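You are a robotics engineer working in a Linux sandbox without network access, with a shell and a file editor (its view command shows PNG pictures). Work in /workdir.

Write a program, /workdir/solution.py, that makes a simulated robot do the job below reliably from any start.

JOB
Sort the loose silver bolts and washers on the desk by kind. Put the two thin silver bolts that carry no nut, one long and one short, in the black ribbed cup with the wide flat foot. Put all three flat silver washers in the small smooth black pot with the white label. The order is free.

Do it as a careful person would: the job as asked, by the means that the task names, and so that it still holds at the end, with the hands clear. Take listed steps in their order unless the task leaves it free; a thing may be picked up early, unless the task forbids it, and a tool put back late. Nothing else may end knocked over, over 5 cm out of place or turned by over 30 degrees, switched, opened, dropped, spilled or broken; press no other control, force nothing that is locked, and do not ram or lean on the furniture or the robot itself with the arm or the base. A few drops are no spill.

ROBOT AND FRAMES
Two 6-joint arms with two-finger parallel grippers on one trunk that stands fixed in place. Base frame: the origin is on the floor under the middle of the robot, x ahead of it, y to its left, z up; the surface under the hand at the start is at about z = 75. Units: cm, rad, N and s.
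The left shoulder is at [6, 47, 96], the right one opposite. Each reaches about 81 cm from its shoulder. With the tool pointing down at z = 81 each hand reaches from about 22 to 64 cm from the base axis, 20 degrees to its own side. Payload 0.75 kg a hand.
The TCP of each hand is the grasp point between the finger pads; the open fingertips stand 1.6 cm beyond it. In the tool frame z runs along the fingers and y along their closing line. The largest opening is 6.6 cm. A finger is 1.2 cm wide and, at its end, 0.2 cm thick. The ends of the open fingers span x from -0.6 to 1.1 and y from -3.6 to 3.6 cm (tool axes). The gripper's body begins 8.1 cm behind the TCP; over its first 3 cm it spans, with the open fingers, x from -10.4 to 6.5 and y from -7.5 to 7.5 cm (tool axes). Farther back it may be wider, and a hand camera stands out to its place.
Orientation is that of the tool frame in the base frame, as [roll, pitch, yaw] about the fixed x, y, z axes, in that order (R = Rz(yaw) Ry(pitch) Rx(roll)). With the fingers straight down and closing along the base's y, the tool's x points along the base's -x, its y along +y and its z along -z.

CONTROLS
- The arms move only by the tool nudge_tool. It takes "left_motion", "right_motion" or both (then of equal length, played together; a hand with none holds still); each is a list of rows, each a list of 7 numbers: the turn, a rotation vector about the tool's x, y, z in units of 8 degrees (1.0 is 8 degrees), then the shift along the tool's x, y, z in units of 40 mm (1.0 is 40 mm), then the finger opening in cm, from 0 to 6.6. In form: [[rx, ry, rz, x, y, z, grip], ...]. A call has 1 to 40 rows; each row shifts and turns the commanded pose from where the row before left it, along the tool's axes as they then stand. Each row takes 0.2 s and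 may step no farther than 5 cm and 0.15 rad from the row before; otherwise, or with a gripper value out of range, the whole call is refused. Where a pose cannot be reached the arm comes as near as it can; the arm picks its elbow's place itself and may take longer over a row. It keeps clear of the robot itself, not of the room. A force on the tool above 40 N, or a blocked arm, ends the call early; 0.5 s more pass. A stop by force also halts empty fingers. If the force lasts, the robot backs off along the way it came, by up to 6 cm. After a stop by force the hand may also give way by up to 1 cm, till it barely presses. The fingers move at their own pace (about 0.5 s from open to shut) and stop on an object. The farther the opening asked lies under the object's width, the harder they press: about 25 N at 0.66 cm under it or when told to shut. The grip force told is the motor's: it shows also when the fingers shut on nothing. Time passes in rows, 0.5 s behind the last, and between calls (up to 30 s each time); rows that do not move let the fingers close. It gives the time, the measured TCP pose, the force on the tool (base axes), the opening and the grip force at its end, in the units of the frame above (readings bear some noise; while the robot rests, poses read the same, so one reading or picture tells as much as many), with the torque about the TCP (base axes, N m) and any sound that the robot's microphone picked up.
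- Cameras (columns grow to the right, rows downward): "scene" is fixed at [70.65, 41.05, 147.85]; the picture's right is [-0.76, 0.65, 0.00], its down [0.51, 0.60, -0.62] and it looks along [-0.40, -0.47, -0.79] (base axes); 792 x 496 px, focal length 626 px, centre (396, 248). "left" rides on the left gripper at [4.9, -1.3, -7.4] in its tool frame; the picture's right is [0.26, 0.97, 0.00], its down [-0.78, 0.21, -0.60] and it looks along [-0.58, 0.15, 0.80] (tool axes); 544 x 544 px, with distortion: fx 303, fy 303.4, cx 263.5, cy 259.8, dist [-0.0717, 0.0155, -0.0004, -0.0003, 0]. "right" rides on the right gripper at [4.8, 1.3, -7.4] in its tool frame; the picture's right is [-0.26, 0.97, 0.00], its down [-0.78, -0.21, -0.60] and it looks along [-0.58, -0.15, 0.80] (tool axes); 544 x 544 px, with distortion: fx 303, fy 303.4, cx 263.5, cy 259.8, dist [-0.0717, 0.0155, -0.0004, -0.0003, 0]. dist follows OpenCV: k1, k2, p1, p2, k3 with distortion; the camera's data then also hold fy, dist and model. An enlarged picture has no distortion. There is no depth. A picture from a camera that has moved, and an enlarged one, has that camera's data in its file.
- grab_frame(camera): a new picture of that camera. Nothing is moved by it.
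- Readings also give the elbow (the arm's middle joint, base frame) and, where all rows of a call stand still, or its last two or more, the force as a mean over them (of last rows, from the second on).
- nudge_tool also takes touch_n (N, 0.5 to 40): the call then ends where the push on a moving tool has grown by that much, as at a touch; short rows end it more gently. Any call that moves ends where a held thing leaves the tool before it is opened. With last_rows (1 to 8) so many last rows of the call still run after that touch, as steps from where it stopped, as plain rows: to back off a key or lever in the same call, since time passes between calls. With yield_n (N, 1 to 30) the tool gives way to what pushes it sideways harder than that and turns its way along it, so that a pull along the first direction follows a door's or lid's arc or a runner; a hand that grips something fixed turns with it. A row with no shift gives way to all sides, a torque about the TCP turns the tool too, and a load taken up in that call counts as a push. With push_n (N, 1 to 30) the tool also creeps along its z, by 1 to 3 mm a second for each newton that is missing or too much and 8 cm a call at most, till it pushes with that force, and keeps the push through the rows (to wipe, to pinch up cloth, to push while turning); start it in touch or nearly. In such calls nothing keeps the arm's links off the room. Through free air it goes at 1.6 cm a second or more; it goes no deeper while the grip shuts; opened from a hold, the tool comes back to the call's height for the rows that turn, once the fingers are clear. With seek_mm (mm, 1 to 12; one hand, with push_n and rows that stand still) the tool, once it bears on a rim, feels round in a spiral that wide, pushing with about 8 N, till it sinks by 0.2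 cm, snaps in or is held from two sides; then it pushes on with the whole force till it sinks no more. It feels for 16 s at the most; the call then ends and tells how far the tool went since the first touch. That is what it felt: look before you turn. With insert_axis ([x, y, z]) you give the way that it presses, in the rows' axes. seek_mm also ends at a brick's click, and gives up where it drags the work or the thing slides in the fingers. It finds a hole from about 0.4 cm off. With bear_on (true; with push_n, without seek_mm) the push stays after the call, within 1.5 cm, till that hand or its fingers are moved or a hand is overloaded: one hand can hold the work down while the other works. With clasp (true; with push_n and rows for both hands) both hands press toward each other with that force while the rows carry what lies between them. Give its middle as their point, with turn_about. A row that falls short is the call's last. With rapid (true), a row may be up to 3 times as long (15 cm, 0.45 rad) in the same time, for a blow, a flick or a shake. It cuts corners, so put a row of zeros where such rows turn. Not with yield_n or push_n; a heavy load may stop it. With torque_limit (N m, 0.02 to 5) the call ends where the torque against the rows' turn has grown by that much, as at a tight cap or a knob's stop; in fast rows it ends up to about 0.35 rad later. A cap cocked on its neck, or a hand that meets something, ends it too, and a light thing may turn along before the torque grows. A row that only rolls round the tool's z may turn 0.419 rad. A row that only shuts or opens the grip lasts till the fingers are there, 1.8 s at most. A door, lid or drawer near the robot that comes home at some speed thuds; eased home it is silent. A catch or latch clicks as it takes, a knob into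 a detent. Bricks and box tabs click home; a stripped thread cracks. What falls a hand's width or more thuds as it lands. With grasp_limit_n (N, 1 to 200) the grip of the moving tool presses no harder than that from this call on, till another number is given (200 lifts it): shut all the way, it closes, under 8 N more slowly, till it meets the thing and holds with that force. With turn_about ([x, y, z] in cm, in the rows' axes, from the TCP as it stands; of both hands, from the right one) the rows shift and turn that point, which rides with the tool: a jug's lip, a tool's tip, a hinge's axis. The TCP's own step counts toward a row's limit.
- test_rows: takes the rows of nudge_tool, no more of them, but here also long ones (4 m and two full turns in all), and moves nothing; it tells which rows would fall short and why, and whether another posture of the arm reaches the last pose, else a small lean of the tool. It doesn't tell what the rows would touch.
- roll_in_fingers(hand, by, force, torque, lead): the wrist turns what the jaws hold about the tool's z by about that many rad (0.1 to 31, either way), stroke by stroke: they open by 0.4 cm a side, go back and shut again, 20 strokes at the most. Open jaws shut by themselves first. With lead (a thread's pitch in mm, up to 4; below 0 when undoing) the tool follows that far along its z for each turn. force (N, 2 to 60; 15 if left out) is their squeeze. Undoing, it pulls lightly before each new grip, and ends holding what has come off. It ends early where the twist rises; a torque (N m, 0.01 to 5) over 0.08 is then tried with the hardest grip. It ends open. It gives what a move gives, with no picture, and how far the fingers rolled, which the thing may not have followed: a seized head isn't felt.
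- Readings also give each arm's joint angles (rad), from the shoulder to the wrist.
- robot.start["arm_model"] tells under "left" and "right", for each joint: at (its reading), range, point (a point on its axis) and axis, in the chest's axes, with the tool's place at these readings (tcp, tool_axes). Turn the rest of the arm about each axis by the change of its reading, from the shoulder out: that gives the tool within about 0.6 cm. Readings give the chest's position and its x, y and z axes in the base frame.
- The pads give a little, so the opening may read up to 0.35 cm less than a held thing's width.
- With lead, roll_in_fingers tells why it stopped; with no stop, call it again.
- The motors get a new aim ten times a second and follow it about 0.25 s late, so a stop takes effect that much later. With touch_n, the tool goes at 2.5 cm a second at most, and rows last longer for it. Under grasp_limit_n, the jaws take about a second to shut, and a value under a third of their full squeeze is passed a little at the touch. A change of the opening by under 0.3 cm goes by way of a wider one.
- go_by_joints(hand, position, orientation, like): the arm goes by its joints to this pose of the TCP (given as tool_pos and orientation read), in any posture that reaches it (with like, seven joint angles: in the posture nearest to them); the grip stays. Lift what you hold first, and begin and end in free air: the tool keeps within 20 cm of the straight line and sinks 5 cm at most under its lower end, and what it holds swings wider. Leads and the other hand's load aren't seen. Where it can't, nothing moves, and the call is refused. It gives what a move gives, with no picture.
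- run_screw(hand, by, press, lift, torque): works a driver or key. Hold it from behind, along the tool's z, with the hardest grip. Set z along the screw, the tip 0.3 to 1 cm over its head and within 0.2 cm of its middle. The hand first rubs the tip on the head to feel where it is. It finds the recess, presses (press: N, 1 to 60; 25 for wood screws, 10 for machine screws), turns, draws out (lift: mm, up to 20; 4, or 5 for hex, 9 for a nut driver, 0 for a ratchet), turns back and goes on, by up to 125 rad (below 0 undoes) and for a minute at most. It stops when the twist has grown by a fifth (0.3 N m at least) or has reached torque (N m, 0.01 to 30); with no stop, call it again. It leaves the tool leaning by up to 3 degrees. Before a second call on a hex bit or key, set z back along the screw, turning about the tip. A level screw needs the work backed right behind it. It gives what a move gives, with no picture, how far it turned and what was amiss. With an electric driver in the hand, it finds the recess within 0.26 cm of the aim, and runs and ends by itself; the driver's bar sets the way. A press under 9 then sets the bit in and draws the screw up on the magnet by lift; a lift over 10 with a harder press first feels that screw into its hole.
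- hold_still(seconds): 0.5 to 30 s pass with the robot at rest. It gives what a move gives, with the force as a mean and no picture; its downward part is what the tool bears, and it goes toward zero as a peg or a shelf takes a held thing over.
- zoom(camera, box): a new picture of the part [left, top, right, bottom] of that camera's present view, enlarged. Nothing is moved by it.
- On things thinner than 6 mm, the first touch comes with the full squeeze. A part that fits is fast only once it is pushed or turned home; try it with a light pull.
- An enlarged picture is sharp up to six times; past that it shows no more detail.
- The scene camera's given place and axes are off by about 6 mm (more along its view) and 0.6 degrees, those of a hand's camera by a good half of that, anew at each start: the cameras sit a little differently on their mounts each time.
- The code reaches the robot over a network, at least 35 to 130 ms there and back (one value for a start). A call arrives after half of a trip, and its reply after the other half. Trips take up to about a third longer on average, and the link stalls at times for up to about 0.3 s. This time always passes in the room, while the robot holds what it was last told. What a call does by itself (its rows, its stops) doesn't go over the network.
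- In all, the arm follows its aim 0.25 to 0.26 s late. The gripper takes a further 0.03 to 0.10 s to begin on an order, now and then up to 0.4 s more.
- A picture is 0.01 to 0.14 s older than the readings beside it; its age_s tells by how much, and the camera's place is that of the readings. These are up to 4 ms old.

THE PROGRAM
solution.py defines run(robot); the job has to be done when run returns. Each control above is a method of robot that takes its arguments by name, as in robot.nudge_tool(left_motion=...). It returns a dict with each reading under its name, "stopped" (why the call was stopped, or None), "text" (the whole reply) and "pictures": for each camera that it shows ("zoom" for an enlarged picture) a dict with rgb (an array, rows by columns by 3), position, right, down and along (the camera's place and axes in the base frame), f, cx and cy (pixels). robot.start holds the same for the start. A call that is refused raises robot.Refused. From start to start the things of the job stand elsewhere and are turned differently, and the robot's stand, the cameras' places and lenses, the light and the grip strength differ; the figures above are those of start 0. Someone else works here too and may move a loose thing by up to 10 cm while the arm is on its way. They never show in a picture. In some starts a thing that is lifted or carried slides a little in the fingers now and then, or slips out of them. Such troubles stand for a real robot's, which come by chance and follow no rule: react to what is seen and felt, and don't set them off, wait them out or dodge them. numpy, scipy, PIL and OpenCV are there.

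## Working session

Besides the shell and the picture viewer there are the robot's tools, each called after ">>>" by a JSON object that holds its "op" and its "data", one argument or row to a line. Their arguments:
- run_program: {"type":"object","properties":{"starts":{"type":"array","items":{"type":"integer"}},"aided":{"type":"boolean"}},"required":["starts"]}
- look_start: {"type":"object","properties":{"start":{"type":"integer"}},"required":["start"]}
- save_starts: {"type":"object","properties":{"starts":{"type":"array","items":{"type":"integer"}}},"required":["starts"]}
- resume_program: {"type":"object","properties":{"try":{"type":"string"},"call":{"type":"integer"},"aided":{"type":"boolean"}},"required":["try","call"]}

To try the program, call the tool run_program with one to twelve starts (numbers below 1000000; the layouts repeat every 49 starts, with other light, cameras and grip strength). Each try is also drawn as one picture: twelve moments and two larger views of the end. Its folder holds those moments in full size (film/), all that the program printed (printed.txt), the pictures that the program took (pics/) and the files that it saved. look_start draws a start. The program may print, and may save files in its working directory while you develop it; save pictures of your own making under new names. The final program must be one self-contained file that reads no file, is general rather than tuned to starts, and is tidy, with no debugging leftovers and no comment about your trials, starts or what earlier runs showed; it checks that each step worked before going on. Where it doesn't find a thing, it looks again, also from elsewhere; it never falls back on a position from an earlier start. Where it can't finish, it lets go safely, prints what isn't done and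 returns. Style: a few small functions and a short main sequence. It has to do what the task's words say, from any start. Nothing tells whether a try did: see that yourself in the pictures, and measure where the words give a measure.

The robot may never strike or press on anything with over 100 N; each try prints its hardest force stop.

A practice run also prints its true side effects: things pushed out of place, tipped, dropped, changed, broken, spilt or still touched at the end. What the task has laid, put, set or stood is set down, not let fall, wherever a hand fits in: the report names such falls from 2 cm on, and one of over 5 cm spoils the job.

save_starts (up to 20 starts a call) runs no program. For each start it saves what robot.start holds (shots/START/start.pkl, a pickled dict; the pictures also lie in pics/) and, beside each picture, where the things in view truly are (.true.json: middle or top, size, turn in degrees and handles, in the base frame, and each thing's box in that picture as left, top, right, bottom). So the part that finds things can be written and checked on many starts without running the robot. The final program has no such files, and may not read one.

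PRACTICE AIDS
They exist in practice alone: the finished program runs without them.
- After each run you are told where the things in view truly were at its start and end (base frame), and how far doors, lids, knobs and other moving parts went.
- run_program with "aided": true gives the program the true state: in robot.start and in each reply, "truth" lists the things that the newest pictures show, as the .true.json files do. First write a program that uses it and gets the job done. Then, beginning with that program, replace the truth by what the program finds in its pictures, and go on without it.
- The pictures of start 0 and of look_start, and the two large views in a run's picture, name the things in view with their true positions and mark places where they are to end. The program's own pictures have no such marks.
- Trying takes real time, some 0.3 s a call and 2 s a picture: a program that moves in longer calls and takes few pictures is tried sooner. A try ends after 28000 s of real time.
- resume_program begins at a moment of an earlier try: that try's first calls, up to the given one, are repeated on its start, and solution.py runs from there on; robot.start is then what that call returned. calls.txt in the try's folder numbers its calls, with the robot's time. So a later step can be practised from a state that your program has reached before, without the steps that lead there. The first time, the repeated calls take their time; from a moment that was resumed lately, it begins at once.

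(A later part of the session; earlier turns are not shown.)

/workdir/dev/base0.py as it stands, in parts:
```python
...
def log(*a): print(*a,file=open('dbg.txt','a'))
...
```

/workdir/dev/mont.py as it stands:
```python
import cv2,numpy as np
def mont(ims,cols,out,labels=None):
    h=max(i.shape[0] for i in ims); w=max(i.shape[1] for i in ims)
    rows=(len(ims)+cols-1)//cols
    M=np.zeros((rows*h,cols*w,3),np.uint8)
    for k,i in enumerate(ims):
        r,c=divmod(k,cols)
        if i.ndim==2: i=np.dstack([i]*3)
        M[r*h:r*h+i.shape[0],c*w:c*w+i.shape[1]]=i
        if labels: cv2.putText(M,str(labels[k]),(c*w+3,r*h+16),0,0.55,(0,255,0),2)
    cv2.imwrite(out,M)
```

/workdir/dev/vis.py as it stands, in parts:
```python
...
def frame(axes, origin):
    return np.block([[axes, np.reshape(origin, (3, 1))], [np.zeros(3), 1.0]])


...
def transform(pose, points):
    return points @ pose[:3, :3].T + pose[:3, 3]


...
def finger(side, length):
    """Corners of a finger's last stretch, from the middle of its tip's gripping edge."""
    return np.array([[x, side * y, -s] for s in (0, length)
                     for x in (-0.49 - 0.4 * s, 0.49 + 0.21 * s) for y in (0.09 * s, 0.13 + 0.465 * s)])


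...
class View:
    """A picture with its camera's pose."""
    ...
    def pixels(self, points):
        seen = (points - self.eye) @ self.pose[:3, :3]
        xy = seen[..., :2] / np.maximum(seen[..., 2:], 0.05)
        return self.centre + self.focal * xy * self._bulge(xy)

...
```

```bash
cd /workdir; ls; ls dev runs; cat dev/vis.py
```

```text
dev
pics
runs
shots
solution.py
start0
dev:
a.png
b.png
base0.py
collect1.py
ev1.py
fing.py
fing2.py
lag.py
m0.png
m12.png
m18.png
m6.png
map.png
mapc.png
mont.py
pnp.py
r1.txt
r2.txt
reg0.py
reg1.py
shape0.py
shape1.py
vis.py

runs:
002_start0
003_start1
003_start2
003_start9
004_start0
004_start12
004_start13
004_start14
004_start17
004_start3
004_start7
004_start8
005_start14
"""Sort the two loose bolts into the ribbed cup and the three washers into the pot.

The scene camera maps the desk's wood grain and finds the things by their outlines.
The arm's readings are too rough for parts this small, so each hand matches its own
picture to that map to learn where its fingertips truly are. Lengths are in cm.
"""
from collections import Counter, namedtuple
from functools import cached_property
from itertools import product

import cv2
import numpy as np
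from scipy.ndimage import map_coordinates
from scipy.optimize import least_squares
from scipy.spatial.transform import Rotation

DESK = 75.0
WORK_AREA = np.array([[18.0, -42.0], [74.0, 42.0]])
MAP_AREA = np.array([[14.0, -56.0], [90.0, 56.0]])
MAP_CELL = 0.05

Thing = namedtuple("Thing", "kind place yaw score", defaults=(0.0, 0.0))


# ---------------------------------------------------------------- geometry

def turn(vector):
    return Rotation.from_rotvec(vector).as_matrix()


def frame(axes, origin):
    return np.block([[axes, np.reshape(origin, (3, 1))], [np.zeros(3), 1.0]])


def offset(pose, change):
    """The pose turned in place by change[:3] and shifted by change[3:], in base axes."""
    return frame(turn(change[:3]) @ pose[:3, :3], pose[:3, 3] + change[3:])


def between(start, end):
    """The change for which offset(start, change) is end."""
    spin = Rotation.from_matrix(end[:3, :3] @ start[:3, :3].T).as_rotvec()
    return np.r_[spin, end[:3, 3] - start[:3, 3]]


def transform(pose, points):
    return points @ pose[:3, :3].T + pose[:3, 3]


# ---------------------------------------------------------------- shapes

def turned(*profile, sides=40):
    """Corners of a convex body of revolution, from (radius, height) pairs."""
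    angles = np.arange(sides) * 2 * np.pi / sides
    return np.array([[r * np.cos(a), r * np.sin(a), z] for r, z in profile for a in angles])


# pieces: convex bodies; hole: an inner outline; weights: of outline, greyness, detail and
# darkness within the outline, then of the last three around it; sure: the least score.
Kind = namedtuple("Kind", "pieces hole weights sure")


def washer(radius, bore, height):
    return Kind([turned((radius, 0), (radius, height))], turned((bore, height)),
                (0.8, 0.2, 0, 0, -0.2, -0.2, -0.5), 0.45)


def bolt(length):
    lying = frame(turn([0, 0.2 / length, 0])[:, [1, 2, 0]], [0.2 - length / 2, 0, 0.5])
    head, shank = turned((0.575, -0.4), (0.575, 0), sides=6), turned((0.29, 0), (0.29, length), sides=16)
    return Kind([transform(lying, head), transform(lying, shank)], None,
                (0.6, 0.35, 0.3, -0.4, -0.35, -0.3, -0.3), 0.45)


def vessel(*pieces):
    return Kind(pieces, None, (0.7, 0, 0, 0.3, 0, 0, -0.3), 0.45)


def finger(side, length):
    """Corners of a finger's last stretch, from the middle of its tip's gripping edge."""
    return np.array([[x, side * y, -s] for s in (0, length)
                     for x in (-0.49 - 0.4 * s, 0.49 + 0.21 * s) for y in (0.09 * s, 0.13 + 0.465 * s)])


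KINDS = {
    "small washer": washer(0.9, 0.32, 0.16),
    "large washer": washer(1.2, 0.42, 0.2),
    "short bolt": bolt(2.0),
    "long bolt": bolt(3.0),
    "pot": vessel(turned((1.9, 0), (2.4, 0.4), (2.6, 1.2), (2.75, 3.5))),
    "cup": vessel(turned((3.55, 0), (3.55, 0.3)), turned((2.95, 0.3), (2.9, 2.4))),
}


# ---------------------------------------------------------------- pictures

def blur(image, sigma):
    return cv2.GaussianBlur(image.astype(np.float32), (0, 0), sigma)


def grow(mask, radius):
    size = 2 * int(round(radius)) + 1
    return cv2.dilate(mask.astype(np.uint8), cv2.getStructuringElement(cv2.MORPH_ELLIPSE, (size, size))) > 0


def local_mean(image, mask, size):
    """The mean of the masked pixels around each pixel."""
    weight = mask.astype(np.float32)
    box = lambda a: cv2.blur(cv2.blur(a, (size, size)), (size, size))
    return (box(image * weight) + 1e-3 * np.median(image[mask])) / (box(weight) + 1e-3)


class View:
    """A picture with its camera's pose."""

    def __init__(self, picture, pose=None):
        self.picture, self.rgb = picture, picture["rgb"].astype(np.float32)
        given = frame(np.c_[picture["right"], picture["down"], picture["along"]], picture["position"])
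        self.pose = given if pose is None else pose
        self.focal = np.array([picture["f"], picture.get("fy", picture["f"])])
        self.centre = np.array([picture["cx"], picture["cy"]]) - 0.5
        self.size = np.array(self.rgb.shape[1::-1])
        self.hidden = np.zeros(self.rgb.shape[:2], bool)

    @property
    def eye(self):
        return self.pose[:3, 3]

    def _bulge(self, xy):
        k1, k2 = self.picture.get("dist", (0, 0))[:2]
        r2 = np.minimum((xy ** 2).sum(-1, keepdims=True), 4)
        return 1 + k1 * r2 + k2 * r2 ** 2

    def pixels(self, points):
        seen = (points - self.eye) @ self.pose[:3, :3]
        xy = seen[..., :2] / np.maximum(seen[..., 2:], 0.05)
        return self.centre + self.focal * xy * self._bulge(xy)

    def rays(self, pixels):
        xy = bent = (pixels - self.centre) / self.focal
        for _ in range(5):
            xy = bent / self._bulge(xy)
        return xy @ self.pose[:3, :2].T + self.pose[:3, 2]

    def on_desk(self, rays):
        return self.eye + rays * (DESK - self.eye[2]) / np.minimum(rays[..., 2:], -1e-3)

    def shows(self, pixels):
        return ((pixels >= 0) & (pixels <= self.size - 1)).all(-1)

    @cached_property
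    def cues(self):
        """Per pixel: edge direction (two channels), greyness against the wood, detail, darkness."""
        log = np.log(self.rgb + 20)
        light = log.mean(-1)
        detail = np.sqrt(blur((blur(light, 0.7) - blur(light, 1.5)) ** 2, 1))
        bright = light >= np.percentile(light, 90) - 0.7
        noise = np.median(detail[bright]) + 3e-4
        wood = bright & (detail < 2 * noise)
        du, dv = (cv2.Sobel(blur(log, 1), cv2.CV_32F, *order, scale=1 / 8) for order in ((1, 0), (0, 1)))
        power = (du ** 2 + dv ** 2).mean(-1)
        power += 6 * np.median(power[wood]) + 0.007 ** 2
        blue = blur(log[..., 2] - log[..., 0], 1)
        dark = np.clip((local_mean(light, wood, 71) - light - 0.7) / 0.4, 0, 1)
        grey = np.clip((blue - local_mean(blue, wood, 71) - 0.015) / 0.06, 0, 1) * (1 - dark)
        cues = np.dstack([(du ** 2 - dv ** 2).mean(-1) / power, (2 * du * dv).mean(-1) / power,
                          grey, np.clip((detail / noise - 2) / 4, 0, 1), dark])
        return (cues * ~self.hidden[..., None]).astype(np.float32)


def crop(image, corner, size):
    """The part of the image from corner (column, row) on, with zeros beyond its border."""
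    return cv2.warpAffine(image, np.c_[np.eye(2), -np.asarray(corner, float)], tuple(map(int, size)),
                          flags=cv2.INTER_NEAREST)


def silhouette(pieces, size):
    """A smooth mask of convex pieces given in pixels."""
    mask = np.zeros(4 * size[::-1], np.uint8)
    for piece in pieces:
        cv2.fillConvexPoly(mask, cv2.convexHull(np.rint(4 * piece + 1.5).astype(np.int32)), 255)
    return cv2.resize(mask, None, fx=0.25, fy=0.25, interpolation=cv2.INTER_AREA) / 255


def stencil(view, kind, pose):
    """What the cues should look like for this kind at this pose, and the corner where it applies."""
    pieces = [view.pixels(transform(pose, piece)).clip(-view.size / 2, 1.5 * view.size) for piece in kind.pieces]
    scale = min(view.focal[0] / np.linalg.norm(pose[:3, 3] - view.eye), 60)
    gap, band = 2 + 0.1 * scale, 3 + 0.45 * scale
    corner = np.floor(np.vstack(pieces).min(0) - band).astype(int)
    size = np.ceil(np.vstack(pieces).max(0) + band).astype(int) + 1 - corner
    body = silhouette([piece - corner for piece in pieces], size)
    away = cv2.distanceTransform((body < 0.5).astype(np.uint8), cv2.DIST_L2, 3)
    around = (away > gap) & (away < band)
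    if kind.hole is not None:
        body -= silhouette([view.pixels(transform(pose, kind.hole)) - corner], size)
    dv, du = np.gradient(blur(body, 0.6))
    slope = np.hypot(du, dv) + 1e-9
    outline = [kind.weights[0] * part / slope / slope.sum() for part in (du ** 2 - dv ** 2, 2 * du * dv)]
    areas = [inner * body / (body.sum() + 1e-9) + outer * around / (around.sum() + 1e-9)
             for inner, outer in zip(kind.weights[1:4], kind.weights[4:])]
    return np.dstack(outline + areas).astype(np.float32), corner


def slide(view, kind, pose, reach):
    """Scores of the kind's stencil at all shifts up to reach pixels; the middle one is no shift."""
    pattern, corner = stencil(view, kind, pose)
    cues = crop(view.cues, corner - reach, np.array(pattern.shape[1::-1]) + 2 * reach)
    return sum(cv2.matchTemplate(cues[..., i], pattern[..., i], cv2.TM_CCORR)
               for i in range(pattern.shape[2]) if pattern[..., i].any())


def match(view, kind, pose, reach):
    """The best score within reach pixels of the pose, and the ray to the origin's place there."""
    _, score, _, peak = cv2.minMaxLoc(slide(view, kind, pose, reach))
    return score, view.rays(view.pixels(pose[:3, 3]) + peak - reach)


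def refit(view, thing, reach, swing=0.3):
    """The thing fitted to the picture within reach of its place and swing of its yaw."""
    for step in (0.15, 0.04, 0.02):
        pixels = int(reach * view.focal[0] / np.linalg.norm(thing.place - view.eye)) + 2
        yaws = thing.yaw + np.arange(-swing, swing + 1e-6, step) if "bolt" in thing.kind else [0.0]
        fits = [(*match(view, KINDS[thing.kind], frame(turn([0, 0, yaw]), thing.place), pixels), yaw) for yaw in yaws]
        score, ray, yaw = max(fits, key=lambda fit: fit[0])
        thing, reach, swing = Thing(thing.kind, view.on_desk(ray), yaw, score), min(reach, 0.6), step
    return thing


def within(area, points, margin=0.0):
    return ((points[..., :2] >= area[0] - margin) & (points[..., :2] <= area[1] + margin)).all(-1)


def search(view, names, reach):
    """All things of these kinds in the picture, looked for in blocks of twice reach pixels."""
    found = []
    for pixel in product(*(range(reach, extent + reach, 2 * reach) for extent in view.size)):
        place = view.on_desk(view.rays(np.array(pixel)))
        busy = crop(view.cues[..., 3], np.array(pixel) - reach, [2 * reach] * 2).sum() > 20
        if not busy or not within(WORK_AREA, place, 10):
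            continue
        for name in names:
            yaws = np.radians(np.arange(0, 360, 15)) if "bolt" in name else [0.0]
            scores = np.array([slide(view, KINDS[name], frame(turn([0, 0, yaw]), place), reach) for yaw in yaws])
            best = scores.max(0)
            peaks = (best > 0.7 * KINDS[name].sure) & (best == cv2.dilate(best, np.ones((25, 25))))
            for row, column in np.argwhere(peaks):
                spot = view.on_desk(view.rays(np.array([column, row]) + pixel - reach))
                if within(WORK_AREA, spot):
                    yaw = yaws[scores[:, row, column].argmax()]
                    found += [refit(view, Thing(name, spot, yaw + flip), 1.0, 0.15) for flip in yaws[::12]]
    return found
```

```bash
cd /workdir; cat dev/base0.py; echo ------; cat dev/reg1.py; echo ------; cat dev/reg0.py
```

```text
import numpy as np, pickle, time, cv2
from scipy.spatial.transform import Rotation as Rot
np.set_printoptions(precision=2,suppress=True,linewidth=200)
DESK=75.0
DOWN=np.diag([-1.,1,-1])
TIP=np.array([0.25,0,1.6])
LOG=[]
def log(*a): print(*a,file=open('dbg.txt','a'))
def turn(v): return Rot.from_rotvec(v).as_matrix()
def rotvec(R): return Rot.from_matrix(R).as_rotvec()
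class Arm:
    def __init__(s,robot,side):
        s.robot,s.side=robot,side
        s.shoulder=np.array(robot.start['arm_model'][side]['point'][1])+robot.start['chest position']
        s.note(robot.start); s.cp,s.cR=s.p.copy(),s.R.copy(); s.grip=6.6
    def note(s,r):
        s.r=r
        s.R=Rot.from_euler('xyz',r[s.side+'_orientation']).as_matrix(); s.p=np.array(r[s.side+'_tool_pos'])
    def move(s,tip,R,grip=None,step=2.5,settle=1,**kw):
        if grip is not None: s.grip=grip
        p=np.array(tip,float)-R@TIP
        w=rotvec(s.cR.T@R)
        n=int(max(1,np.ceil(np.linalg.norm(p-s.cp)/step),np.ceil(np.linalg.norm(w)/0.12)))
        rows=[]
        for i in range(n):
            Ri=s.cR@turn(w*i/n)
            rows.append([*(np.degrees(w)/n/8),*(Ri.T@(p-s.cp)/n/4),s.grip])
        rows+=[[0]*6+[s.grip]]*settle
        r=s.robot.nudge_tool(**{s.side+'_motion':[[float(x) for x in q] for q in rows]},**kw)
        s.cp,s.cR=p,R; s.note(r)
        if r['stopped']: s.cp,s.cR=s.p.copy(),s.R.copy()
        log(s.side,'cmd',p,'lag',s.p-p,np.degrees(rotvec(s.R@R.T)),'F',r[s.side+'_wrist_force'],r[s.side+'_joint angles'],r['stopped'],[k for k in r if not k.startswith(('left','right','chest','time','text','stopped','truth','pictures'))])
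        return r
    def posture(s,tip,heading=None):
        d=np.array(tip)-s.shoulder; rad=np.arctan2(d[1],d[0])
        if heading is None: heading=rad
        for lean in np.radians(np.arange(0,70,0.5)):
            R=turn(np.array([np.sin(rad),-np.cos(rad),0])*lean)@turn([0,0,heading])@DOWN
            if np.linalg.norm(d-R@(TIP+[0,0,20]))<56.5: break
        return R
    def pic(s,tag,box=None):
        if box is None: r=s.robot.grab_frame(camera=s.side); p=r['pictures'][s.side]
        else: r=s.robot.zoom(camera=s.side,box=box); p=r['pictures']['zoom']
        LOG.append(dict(tag=tag,cam=s.side,box=box,pic=p,truth=r.get('truth'),p=s.p,R=s.R,r={k:v for k,v in s.r.items() if k not in('truth','text','pictures')}))
        return p
def spic(robot,tag,box=None):
    if box is None: r=robot.grab_frame(camera='scene'); p=r['pictures']['scene']
    else: r=robot.zoom(camera='scene',box=[int(b) for b in box]); p=r['pictures']['zoom']
    LOG.append(dict(tag=tag,cam='scene',box=box,pic=p,truth=r.get('truth')))
    return p
def sproj(p,X):
    d=np.array(X)-p['position']; z=d@p['along']
    return np.array([p['cx']+p['f']*(d@p['right'])/z,p['cy']+p['f']*(d@p['down'])/z])
def sbox(p,X,k):
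    u,v=sproj(p,X); w,h=792/k,496/k
    l=np.clip(u-w/2,0,792-w); t=np.clip(v-h/2,0,496-h)
    return [l,t,l+w,t+h]
------
from reg0 import *
import time
from scipy.optimize import least_squares
from scipy.ndimage import map_coordinates
RES=0.05
X0,Y0=10.,-60.
FULL=grid(X0,85,Y0,60,RES).astype(np.float32)
def turn(v): return Rot.from_rotvec(v).as_matrix()
def grain(im,ok):
    l=np.log(im+5)@np.float32([0.2,0.3,0.5])
    b=cv2.GaussianBlur(l,(0,0),sigmaX=2.0,sigmaY=1.1)-G(l,4)
    edge=np.abs(G(l,1.0)-G(l,2.5))>0.025
    bad=~ok|edge|(l<np.percentile(l[ok],90)-0.9)
    good=cv2.erode((~bad).astype(np.uint8),np.ones((11,11),np.uint8)).astype(np.float32)
    b=b*good
    rms=np.sqrt(G(b*b,10)/(G(good,10)+1e-3)+0.002**2)
    return b/rms,good>0
def build(pics):
    M=np.zeros(FULL.shape[:2],np.float32); K=np.zeros(M.shape,bool); C=np.zeros(FULL.shape,np.uint8)
    for p in pics:
        v=View(p)
        ok=v.ortho(FULL[::10,::10])[1]
        if ok.sum()<10: continue
        r,c=np.nonzero(ok); sl=np.s_[max(0,r.min()*10-10):r.max()*10+10,max(0,c.min()*10-10):c.max()*10+10]
        o,ok=v.ortho(FULL[sl]); g,good=grain(o,ok)
        M[sl][good]=g[good];K[sl]|=good;C[sl][ok]=o[ok]
    return M,K,C
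def moved(view,th,P,pivot):
    """where desk points P as seen from the pose really lie if the pose is off by th"""
    R=turn(th[:3]); t=pivot+R@(view.t-pivot)+th[3:6]
    d=(P-view.t)@R.T
    return t[:2]+d[:,:2]*((DESK-t[2])/d[:,2:3])
def apply(view,th,pivot):
    R=turn(th[:3]); return View(view.p,R@view.R,pivot+R@(view.t-pivot)+th[3:6]),pivot+th[3:6]
SIG=np.array([.05,.05,.05,1.,1.,.7])
def window(view,M):
    h=view.t[2]-DESK; c=view.t[:2]+view.R[:2,2]*h*0.5; r=min(max(h*1.0,11),20)
    i0,j0=((c-r-[X0,Y0])/RES).astype(int).clip(0); i1,j1=((c+r-[X0,Y0])/RES).astype(int)
    g=FULL[i0:i1,j0:j1]
    o,ok=view.ortho(g)
    F,good=grain(o,ok&(np.linalg.norm(g-view.t,axis=-1)<max(2.2*h,20)))
    return g,F,good,i0,j0
def coarse(view,pivot,M,K,rad,rng):
    g,F,good,i0,j0=window(view,M)
    n=32; R=int(rad/RES/2)
    Fs=F[::2,::2]; Mp=np.pad(M,2*R)[i0::2,j0::2]; gs=good[::2,::2]&K[i0:i0+F.shape[0]:2,j0:j0+F.shape[1]:2]
    S=[];P=[]
    for i in range(0,Fs.shape[0]-n,24):
        for j in range(0,Fs.shape[1]-n,24):
            if gs[i:i+n,j:j+n].mean()>0.4:
                S.append(cv2.matchTemplate(Mp[i:i+n+2*R,j:j+n+2*R],Fs[i:i+n,j:j+n],cv2.TM_CCORR)/n/n); P.append(g[2*i+n,2*j+n])
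    if len(S)<5: return np.zeros(6),0
    S=np.array(S);P=np.array(P,float);N=len(S)
    J=np.stack([(moved(view,e*1e-3,P,pivot)-P[:,:2])/1e-3 for e in np.diag(SIG)],-1)
    flat=S.reshape(N,-1)
    pk=(np.stack(np.unravel_index(flat.argmax(1),S.shape[1:]),-1)-R)*RES*2
    w=np.array([1/0.06,1/0.7])
    Jw=J*w[:,None]; A=np.einsum('nki,nkj->nij',Jw,Jw); b=np.einsum('nki,nk->ni',Jw,pk*w)
    pr=np.maximum(flat.max(1),1e-3)**3
    pick=rng.choice(N,(3000,5),p=pr/pr.sum())
    H=np.linalg.solve(A[pick].sum(1)+np.eye(6),b[pick].sum(1)[...,None])[...,0]
    d=np.rint(np.einsum('nki,hi->hnk',J,H)/RES/2).astype(int)+R
    ins=((d>=0)&(d<=2*R)).all(-1); d=d.clip(0,2*R)
    sc=(S[np.arange(N),d[...,0],d[...,1]]*ins).mean(1)-0.001*(H**2).sum(1)
    return H[sc.argmax()]*SIG,sc.max()
def fine(view,pivot,M,K,aff=0.0):
    g,F,good,i0,j0=window(view,M)
    m=(good&K[i0:i0+F.shape[0],j0:j0+F.shape[1]]); m[1::2]=0; m[:,1::3]=0;m[:,2::3]=0
    P=g[m].astype(float);f=F[m]
    if len(f)<500: return np.zeros(8),0,0
    def samp(v):
        q=moved(view,v[:6]*SIG,P,pivot)
        q=q+(q-pivot[:2])@np.array([[0,v[6]],[v[6],v[7]]])*aff
        return map_coordinates(M,((q-[X0,Y0])/RES).T,order=1,output=float)
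    s=least_squares(lambda v:np.r_[samp(v-10)-f,(v-10)*3],np.full(8,10.),diff_step=1e-3,max_nfev=25,ftol=1e-5)
    v=s.x-10
    return np.r_[v[:6]*SIG,v[6:]*aff],np.corrcoef(samp(v),f)[0,1],len(f)*6*RES*RES
def locate(p,pivot,M,K,aff=0.):
    rng=np.random.default_rng(0); best=None
    for yaw in (0,-.07,.07):
        v,pv=apply(View(p),np.array([0,0,yaw,0,0,0]),pivot)
        for rad in(4,2):
            th,sc=coarse(v,pv,M,K,rad,rng); v,pv=apply(v,th,pv)
        th,q,area=fine(v,pv,M,K,aff); v,pv=apply(v,th,pv)
        if best is None or q>best[0]: best=(q,v,pv,area,yaw,th[6:])
        if q>0.55: break
    return best
if __name__=='__main__':
    for run in sys.argv[1:]:
        L=pickle.load(open(f'runs/{run}/log.pkl','rb'))
        t=time.time();M,K,C=build([e['pic'] for e in L if e['tag']=='tile']); print(run,time.time()-t)
        cv2.imwrite('dev/map.png',show(M,50)); cv2.imwrite('dev/mapc.png',C[...,::-1])
        for e in L:
            if e['tag'].split()[0] in('h10','low'):
                t=time.time()
                q,v,pv,area,yaw,a=locate(e['pic'],e['p'],M,K,0.02)
                rv=Rot.from_matrix(v.R@View(e['pic']).R.T).as_rotvec(degrees=True)
                print(e['tag'][:16].ljust(16),'q %.2f A %3d y %.2f'%(q,area,yaw),'rot',rv,'tool',e['R'].T@rv,'d',pv-e['p'],a*100,'%.1fs'%(time.time()-t))
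------
import pickle,numpy as np,cv2,sys,glob
from scipy.spatial.transform import Rotation as Rot
from mont import mont
np.set_printoptions(precision=2,suppress=True,linewidth=200)
DESK=75.
class View:
    def __init__(s,p,R=None,t=None):
        s.p=p; s.rgb=p['rgb']
        s.R=np.array([p['right'],p['down'],p['along']]).T if R is None else R
        s.t=np.array(p['position'],float) if t is None else t
    def px(s,X):
        p=s.p; c=(X-s.t)@s.R; z=np.maximum(c[...,2],1e-3)
        x,y=c[...,0]/z,c[...,1]/z
        if 'dist' in p:
            k1,k2,p1,p2,_=p['dist']; r=np.minimum(x*x+y*y,4); k=1+k1*r+k2*r*r
            x,y=x*k+2*p1*x*y+p2*(r+2*x*x),y*k+p1*(r+2*y*y)+2*p2*x*y
        return np.stack([p['cx']+p['f']*x-0.5,p['cy']+p.get('fy',p['f'])*y-0.5],-1).astype(np.float32)
    def ortho(s,G):
        uv=s.px(G); h,w=s.rgb.shape[:2]
        ok=(uv[...,0]>=0)&(uv[...,0]<=w-1)&(uv[...,1]>=0)&(uv[...,1]<=h-1)
        return cv2.remap(s.rgb.astype(np.float32),uv,None,cv2.INTER_LINEAR,borderMode=cv2.BORDER_REPLICATE),ok
def grid(x0,x1,y0,y1,res,z=DESK):
    x,y=np.meshgrid(np.arange(x0,x1,res),np.arange(y0,y1,res),indexing='ij')
    return np.stack([x,y,np.full_like(x,z)],-1)
def G(a,s): return cv2.GaussianBlur(a,(0,0),s)
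def band(im,s1,s2,w=(1/3,1/3,1/3)):
    l=(np.log(im+5)@np.array(w)).astype(np.float32); return G(l,s1)-G(l,s2)
def show(b,k=6000): return np.clip(128+b*k,0,255).astype(np.uint8)
if __name__=='__main__':
    ims=[]
    for run in sys.argv[1:]:
        L=pickle.load(open(f'runs/{run}/log.pkl','rb'))
        e=[e for e in L if e['tag'].startswith('h10 six')][1]
        c=e['p']
        g=grid(c[0]-12,c[0]+8,c[1]-12,c[1]+8,0.05)
        M=np.zeros(g.shape,np.float32)
        for t in L:
            if t['tag']=='tile':
                o,ok=View(t['pic']).ortho(g); M[ok]=o[ok]
        H,ok=View(e['pic']).ortho(g)
        ims+=[M[...,::-1].astype(np.uint8),show(band(M,1.3,6)),show(band(H,1.3,6)),H[...,::-1].astype(np.uint8)]
    mont(ims,4,'dev/a.png')
```

```bash
cd /workdir; cat dev/collect1.py | tail -120; echo ------; cat dev/ev1.py; cat dev/mont.py
```

```text
import numpy as np, pickle, time, cv2
from scipy.spatial.transform import Rotation as Rot
np.set_printoptions(precision=2,suppress=True,linewidth=200)
DESK=75.0
DOWN=np.diag([-1.,1,-1])
TIP=np.array([0.25,0,1.6])
LOG=[]
def log(*a): print(*a,file=open('dbg.txt','a'))
def turn(v): return Rot.from_rotvec(v).as_matrix()
def rotvec(R): return Rot.from_matrix(R).as_rotvec()
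class Arm:
    def __init__(s,robot,side):
        s.robot,s.side=robot,side
        s.shoulder=np.array(robot.start['arm_model'][side]['point'][1])+robot.start['chest position']
        s.note(robot.start); s.cp,s.cR=s.p.copy(),s.R.copy(); s.grip=6.6
    def note(s,r):
        s.r=r
        s.R=Rot.from_euler('xyz',r[s.side+'_orientation']).as_matrix(); s.p=np.array(r[s.side+'_tool_pos'])
    def move(s,tip,R,grip=None,step=2.5,settle=1,**kw):
        if grip is not None: s.grip=grip
        p=np.array(tip,float)-R@TIP
        w=rotvec(s.cR.T@R)
        n=int(max(1,np.ceil(np.linalg.norm(p-s.cp)/step),np.ceil(np.linalg.norm(w)/0.12)))
        rows=[]
        for i in range(n):
            Ri=s.cR@turn(w*i/n)
            rows.append([*(np.degrees(w)/n/8),*(Ri.T@(p-s.cp)/n/4),s.grip])
        rows+=[[0]*6+[s.grip]]*settle
        r=s.robot.nudge_tool(**{s.side+'_motion':[[float(x) for x in q] for q in rows]},**kw)
        s.cp,s.cR=p,R; s.note(r)
        if r['stopped']: s.cp,s.cR=s.p.copy(),s.R.copy()
        log(s.side,'cmd',p,'lag',s.p-p,np.degrees(rotvec(s.R@R.T)),'F',r[s.side+'_wrist_force'],r[s.side+'_joint angles'],r['stopped'],[k for k in r if not k.startswith(('left','right','chest','time','text','stopped','truth','pictures'))])
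        return r
    def posture(s,tip,heading=None):
        d=np.array(tip)-s.shoulder; rad=np.arctan2(d[1],d[0])
        if heading is None: heading=rad
        for lean in np.radians(np.arange(0,70,0.5)):
            R=turn(np.array([np.sin(rad),-np.cos(rad),0])*lean)@turn([0,0,heading])@DOWN
            if np.linalg.norm(d-R@(TIP+[0,0,20]))<56.5: break
        return R
    def pic(s,tag,box=None):
        if box is None: r=s.robot.grab_frame(camera=s.side); p=r['pictures'][s.side]
        else: r=s.robot.zoom(camera=s.side,box=box); p=r['pictures']['zoom']
        LOG.append(dict(tag=tag,cam=s.side,box=box,pic=p,truth=r.get('truth'),p=s.p,R=s.R,r={k:v for k,v in s.r.items() if k not in('truth','text','pictures')}))
        return p
def spic(robot,tag,box=None):
    if box is None: r=robot.grab_frame(camera='scene'); p=r['pictures']['scene']
    else: r=robot.zoom(camera='scene',box=[int(b) for b in box]); p=r['pictures']['zoom']
    LOG.append(dict(tag=tag,cam='scene',box=box,pic=p,truth=r.get('truth')))
    return p
def sproj(p,X):
    d=np.array(X)-p['position']; z=d@p['along']
    return np.array([p['cx']+p['f']*(d@p['right'])/z,p['cy']+p['f']*(d@p['down'])/z])
def sbox(p,X,k):
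    u,v=sproj(p,X); w,h=792/k,496/k
    l=np.clip(u-w/2,0,792-w); t=np.clip(v-h/2,0,496-h)
    return [l,t,l+w,t+h]
def run(robot):
    L,R=Arm(robot,'left'),Arm(robot,'right')
    T=robot.start['truth']
    if isinstance(T,dict): T=T['things']
    for a,sg in((L,1),(R,-1)):
        a.pic('tips',[126,90,398,362])
        a.move([17,20*sg,102],turn([0,0,-sg*0.5])@DOWN)
    S=spic(robot,'full')
    for j in range(3):
        for i in range(3): spic(robot,'tile',[i*264,j*165,i*264+264,j*165+165])
    for t in T:
        n=t['name']
        if 'washer' in n or 'six-millimetre bolt' in n or 'pot' in n or 'cap' in n: spic(robot,'obj '+n,sbox(S,t['centre'],5))
    for a,sg,names in((R,-1,('washer','black pot')),(L,1,('six-millimetre bolt','cap'))):
        a.move([32,20*sg,98],turn([0,0,-sg*0.7])@DOWN)
        for nm in names:
            for t in T:
                if nm not in t['name']: continue
                c=np.array([*t['centre'][:2],DESK])
                hd=None
                if 'bolt' in nm:
                    hd=(np.radians(t['yaw'])+0.6+np.pi/2)%np.pi-np.pi/2-0.6
                Rg=a.posture(c+[0,0,2],hd)
                a.move(c+[0,0,10],a.posture(c+[0,0,10],hd),3.4 if nm==names[0] else 1.8 if sg<0 else 0.6,settle=2)
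                a.pic('h10 '+t['name'])
                h=2.5 if nm==names[0] else 5.5
                a.move(c+[0,0,h],Rg,settle=2)
                a.pic('low '+t['name'])
                a.pic('lowz '+t['name'],[126,20,398,292])
                a.move(c+[0,0,10],a.posture(c+[0,0,10],hd))
        a.move([32,20*sg,98],turn([0,0,-sg*0.7])@DOWN)
        a.move([17,20*sg,102],turn([0,0,-sg*0.5])@DOWN)
    pickle.dump(LOG,open('log.pkl','wb'))
------
import sys,pickle,glob,time
from vis import *
from mont import mont
np.set_printoptions(precision=2,suppress=True,linewidth=200)
KEY={'long six':'long bolt','short six':'short bolt','eight-millimetre washer':'large washer','six-millimetre washer':'small washer','pot':'pot','cap':'cup'}
def key(n): return next((v for k,v in KEY.items() if k in n),None)
PARTS=list(KINDS)[:4]
def nms(f,r=1.5):
    out=[]
    for t in sorted(f,key=lambda t:-t.score):
        if all(np.linalg.norm(t.place-o.place)>r for o in out): out.append(t)
    return out
def draw(v,t,n=150,half=None):
    K=KINDS[t.kind];P=frame(turn([0,0,t.yaw]),t.place)
    A=v.pixels(transform(P,np.vstack(K.pieces))); c=(A.min(0)+A.max(0))/2; h=half or (A.max(0)-A.min(0)).max()*0.75
    s=n/2/h
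    im=cv2.warpAffine(v.rgb[...,::-1].astype(np.uint8),np.c_[np.eye(2)*s,n/2-s*c],(n,n),flags=cv2.INTER_CUBIC)
    for p in K.pieces: cv2.polylines(im,[cv2.convexHull(np.int32(((v.pixels(transform(P,p))-c)*s+n/2)*16))],True,(0,0,255),1,shift=4)
    return im
if __name__=='__main__':
    ims=[];lab=[]
    for run in sorted(glob.glob('runs/00[34]*')):
        L=pickle.load(open(f'{run}/log.pkl','rb')); T=L[2]['truth']; t0=time.time()
        f=[]
        for e in L:
            if e['tag']=='tile': f+=search(View(e['pic']),PARTS,66)
        f=nms(f)+nms(search(View(L[2]['pic']),['pot','cup'],33),3)
        good=[];bad=[]
        for t in f:
            m=min(T,key=lambda q:np.linalg.norm(q['centre'][:2]-t.place[:2])-(key(q['name'])==t.kind)); d=np.linalg.norm(m['centre'][:2]-t.place[:2])
            nm=''.join(w[0] for w in t.kind.split())
            if d<3 and key(m['name'])==t.kind: good.append('%s %.2f'%(nm,t.score)+(' (%d)'%((np.degrees(t.yaw)-m['yaw']+90)%360-90) if 'bolt' in t.kind else ''))
            else: bad.append('%s %.2f %s'%(nm,t.score,t.place[:2].round()))
        print(run[5:],'%.0fs'%(time.time()-t0),len(good),', '.join(good),'\n      BAD',', '.join(sorted(bad,key=lambda s:-float(s.split()[1]))[:5]))
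import cv2,numpy as np
def mont(ims,cols,out,labels=None):
    h=max(i.shape[0] for i in ims); w=max(i.shape[1] for i in ims)
    rows=(len(ims)+cols-1)//cols
    M=np.zeros((rows*h,cols*w,3),np.uint8)
    for k,i in enumerate(ims):
        r,c=divmod(k,cols)
        if i.ndim==2: i=np.dstack([i]*3)
        M[r*h:r*h+i.shape[0],c*w:c*w+i.shape[1]]=i
        if labels: cv2.putText(M,str(labels[k]),(c*w+3,r*h+16),0,0.55,(0,255,0),2)
    cv2.imwrite(out,M)
```

View /workdir/start0/pics/000_scene.png

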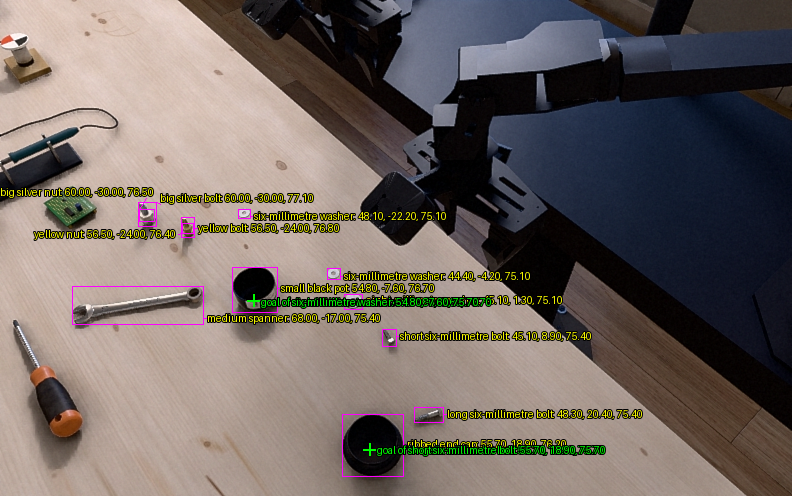

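View /workdir/start0/pics/000_right.png

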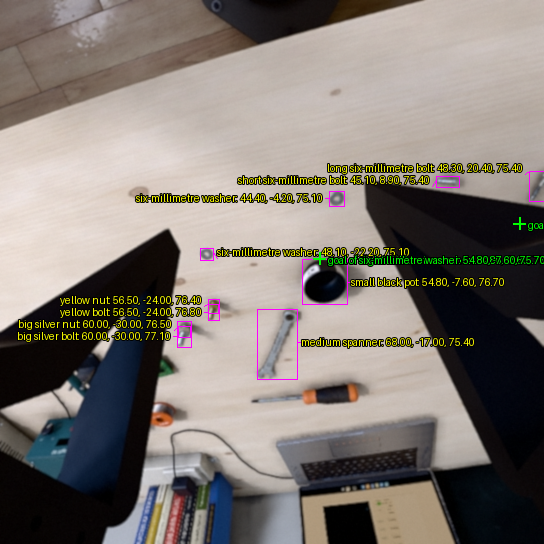

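```bash
cd /workdir; cat dev/fing.py; echo -----; cat dev/fing2.py; echo ----; tail -30 solution.py; python3 -c "
import json
d=json.load(open('shots/0/'+[f for f in __import__('os').listdir('shots/0') if 'true' in f][0])) if any('true' in f for f in __import__('os').listdir('shots/0')) else None
print(d)
"; ls shots/0 shots/0/pics
```

```text
from reg0 import *
ims=[]
for run in ['003_start1','004_start13']:
    L=pickle.load(open(f'runs/{run}/log.pkl','rb'))
    for e in L[:2]+[e for e in L if e['tag'].startswith('lowz six')][1:2]:
        v=View(e['pic']); v=View(e['pic'],e['R'].T@v.R,e['R'].T@(v.t-e['p']))
        print(e['cam'],v.t)
        g=grid(-2,2,-4.5,4.5,0.0125,1.6)
        o=v.ortho(g)[0][...,::-1]; o=(255*(o/255)**0.5).astype(np.uint8).copy()
        for k in range(0,720,40): cv2.line(o,(k,0),(k,320),(0,160,0) if k!=360 else (0,0,255))
        for k in range(0,320,40): cv2.line(o,(0,k),(720,k),(0,160,0) if k!=160 else (0,0,255))
        ims.append(o)
mont(ims,2,'dev/b.png')
-----
from reg0 import *
L=pickle.load(open('runs/005_start14/log.pkl','rb'))
ims=[]
for e in L[1:3]:
    v=View(e['pic']); c=np.array([47,-10,84.]); d=c-v.t; d/=np.linalg.norm(d)
    z=np.array([0,0,-1.]); z-=d*(z@d); z/=np.linalg.norm(z); y=np.cross(z,d)
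    a,b=np.meshgrid(np.arange(-8,2,0.0125),np.arange(-5,5,0.0125),indexing='ij')
    o=v.ortho(c+a[...,None]*z+b[...,None]*y)[0][...,::-1];o=(255*(o/255)**0.5).astype(np.uint8).copy()
    for k in range(0,800,80): cv2.line(o,(k,0),(k,800),(0,160,0)); cv2.line(o,(0,k),(800,k),(0,160,0))
    ims.append(o)
mont(ims,2,'dev/b.png')
----
        else: r=s.robot.zoom(camera=s.side,box=box); p=r['pictures']['zoom']
        LOG.append(dict(tag=tag,cam=s.side,box=box,pic=p,truth=r.get('truth'),p=s.p,R=s.R,r={k:v for k,v in s.r.items() if k not in('truth','text','pictures')}))
        return p
def spic(robot,tag,box=None):
    if box is None: r=robot.grab_frame(camera='scene'); p=r['pictures']['scene']
    else: r=robot.zoom(camera='scene',box=[int(b) for b in box]); p=r['pictures']['zoom']
    LOG.append(dict(tag=tag,cam='scene',box=box,pic=p,truth=r.get('truth')))
    return p
def sproj(p,X):
    d=np.array(X)-p['position']; z=d@p['along']
    return np.array([p['cx']+p['f']*(d@p['right'])/z,p['cy']+p['f']*(d@p['down'])/z])
def sbox(p,X,k):
    u,v=sproj(p,X); w,h=792/k,496/k
    l=np.clip(u-w/2,0,792-w); t=np.clip(v-h/2,0,496-h)
    return [l,t,l+w,t+h]
def run(robot):
    L,R=Arm(robot,'left'),Arm(robot,'right')
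    L.move([17,25,102],turn([0,0,-0.5])@DOWN)
    S=spic(robot,'full')
    c=np.array([47,-10,84.])
    d=c-S['position']; d/=np.linalg.norm(d)
    z=np.array([0,0,-1.]); z-=d*(z@d); z/=np.linalg.norm(z)
    Rf=np.array([d,np.cross(z,d),z]).T
    R.move(c+[0,0,6],Rf,2.4); R.move(c,Rf,2.4,settle=3)
    spic(robot,'front',sbox(S,c-3*z,4))
    Rs=Rf@turn([0,0,-np.pi/2])
    R.move(c,Rs,0.0,settle=3)
    spic(robot,'side',sbox(S,c-3*z,4))
    spic(robot,'full')
    pickle.dump(LOG,open('log.pkl','wb'))
None
shots/0:
pics
start.pkl

shots/0/pics:
000_left.json
000_left.png
000_left.true.json
000_right.json
000_right.png
000_right.true.json
000_scene.json
000_scene.png
000_scene.true.json
```

```bash
cd /workdir; cat > dev/tips0.py <<'E'
import sys,pickle,glob
from vis import *
from mont import mont
ims=[];lab=[]
for run in sorted(glob.glob('runs/00[34]*'))[:6]:
    L=pickle.load(open(f'{run}/log.pkl','rb'))
    for e in L[:2]:
        v=View(e['pic']); im=v.rgb[...,::-1].astype(np.uint8).copy()
        T=frame(e['R'],e['p'])
        for s in(-1,1):
            P=finger(s,2.5)+[0.36,s*3.295,1.6]
            cv2.polylines(im,[cv2.convexHull(np.int32(v.pixels(transform(T,P))*16))],True,(0,0,255),1,shift=4)
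        ims.append(cv2.resize(im,None,fx=0.7,fy=0.7,interpolation=cv2.INTER_AREA));lab.append(run[9:]+e['cam'])
mont(ims,4,'dev/a.png',lab)
E
python3 dev/tips0.py
```

```text
(no output)
```

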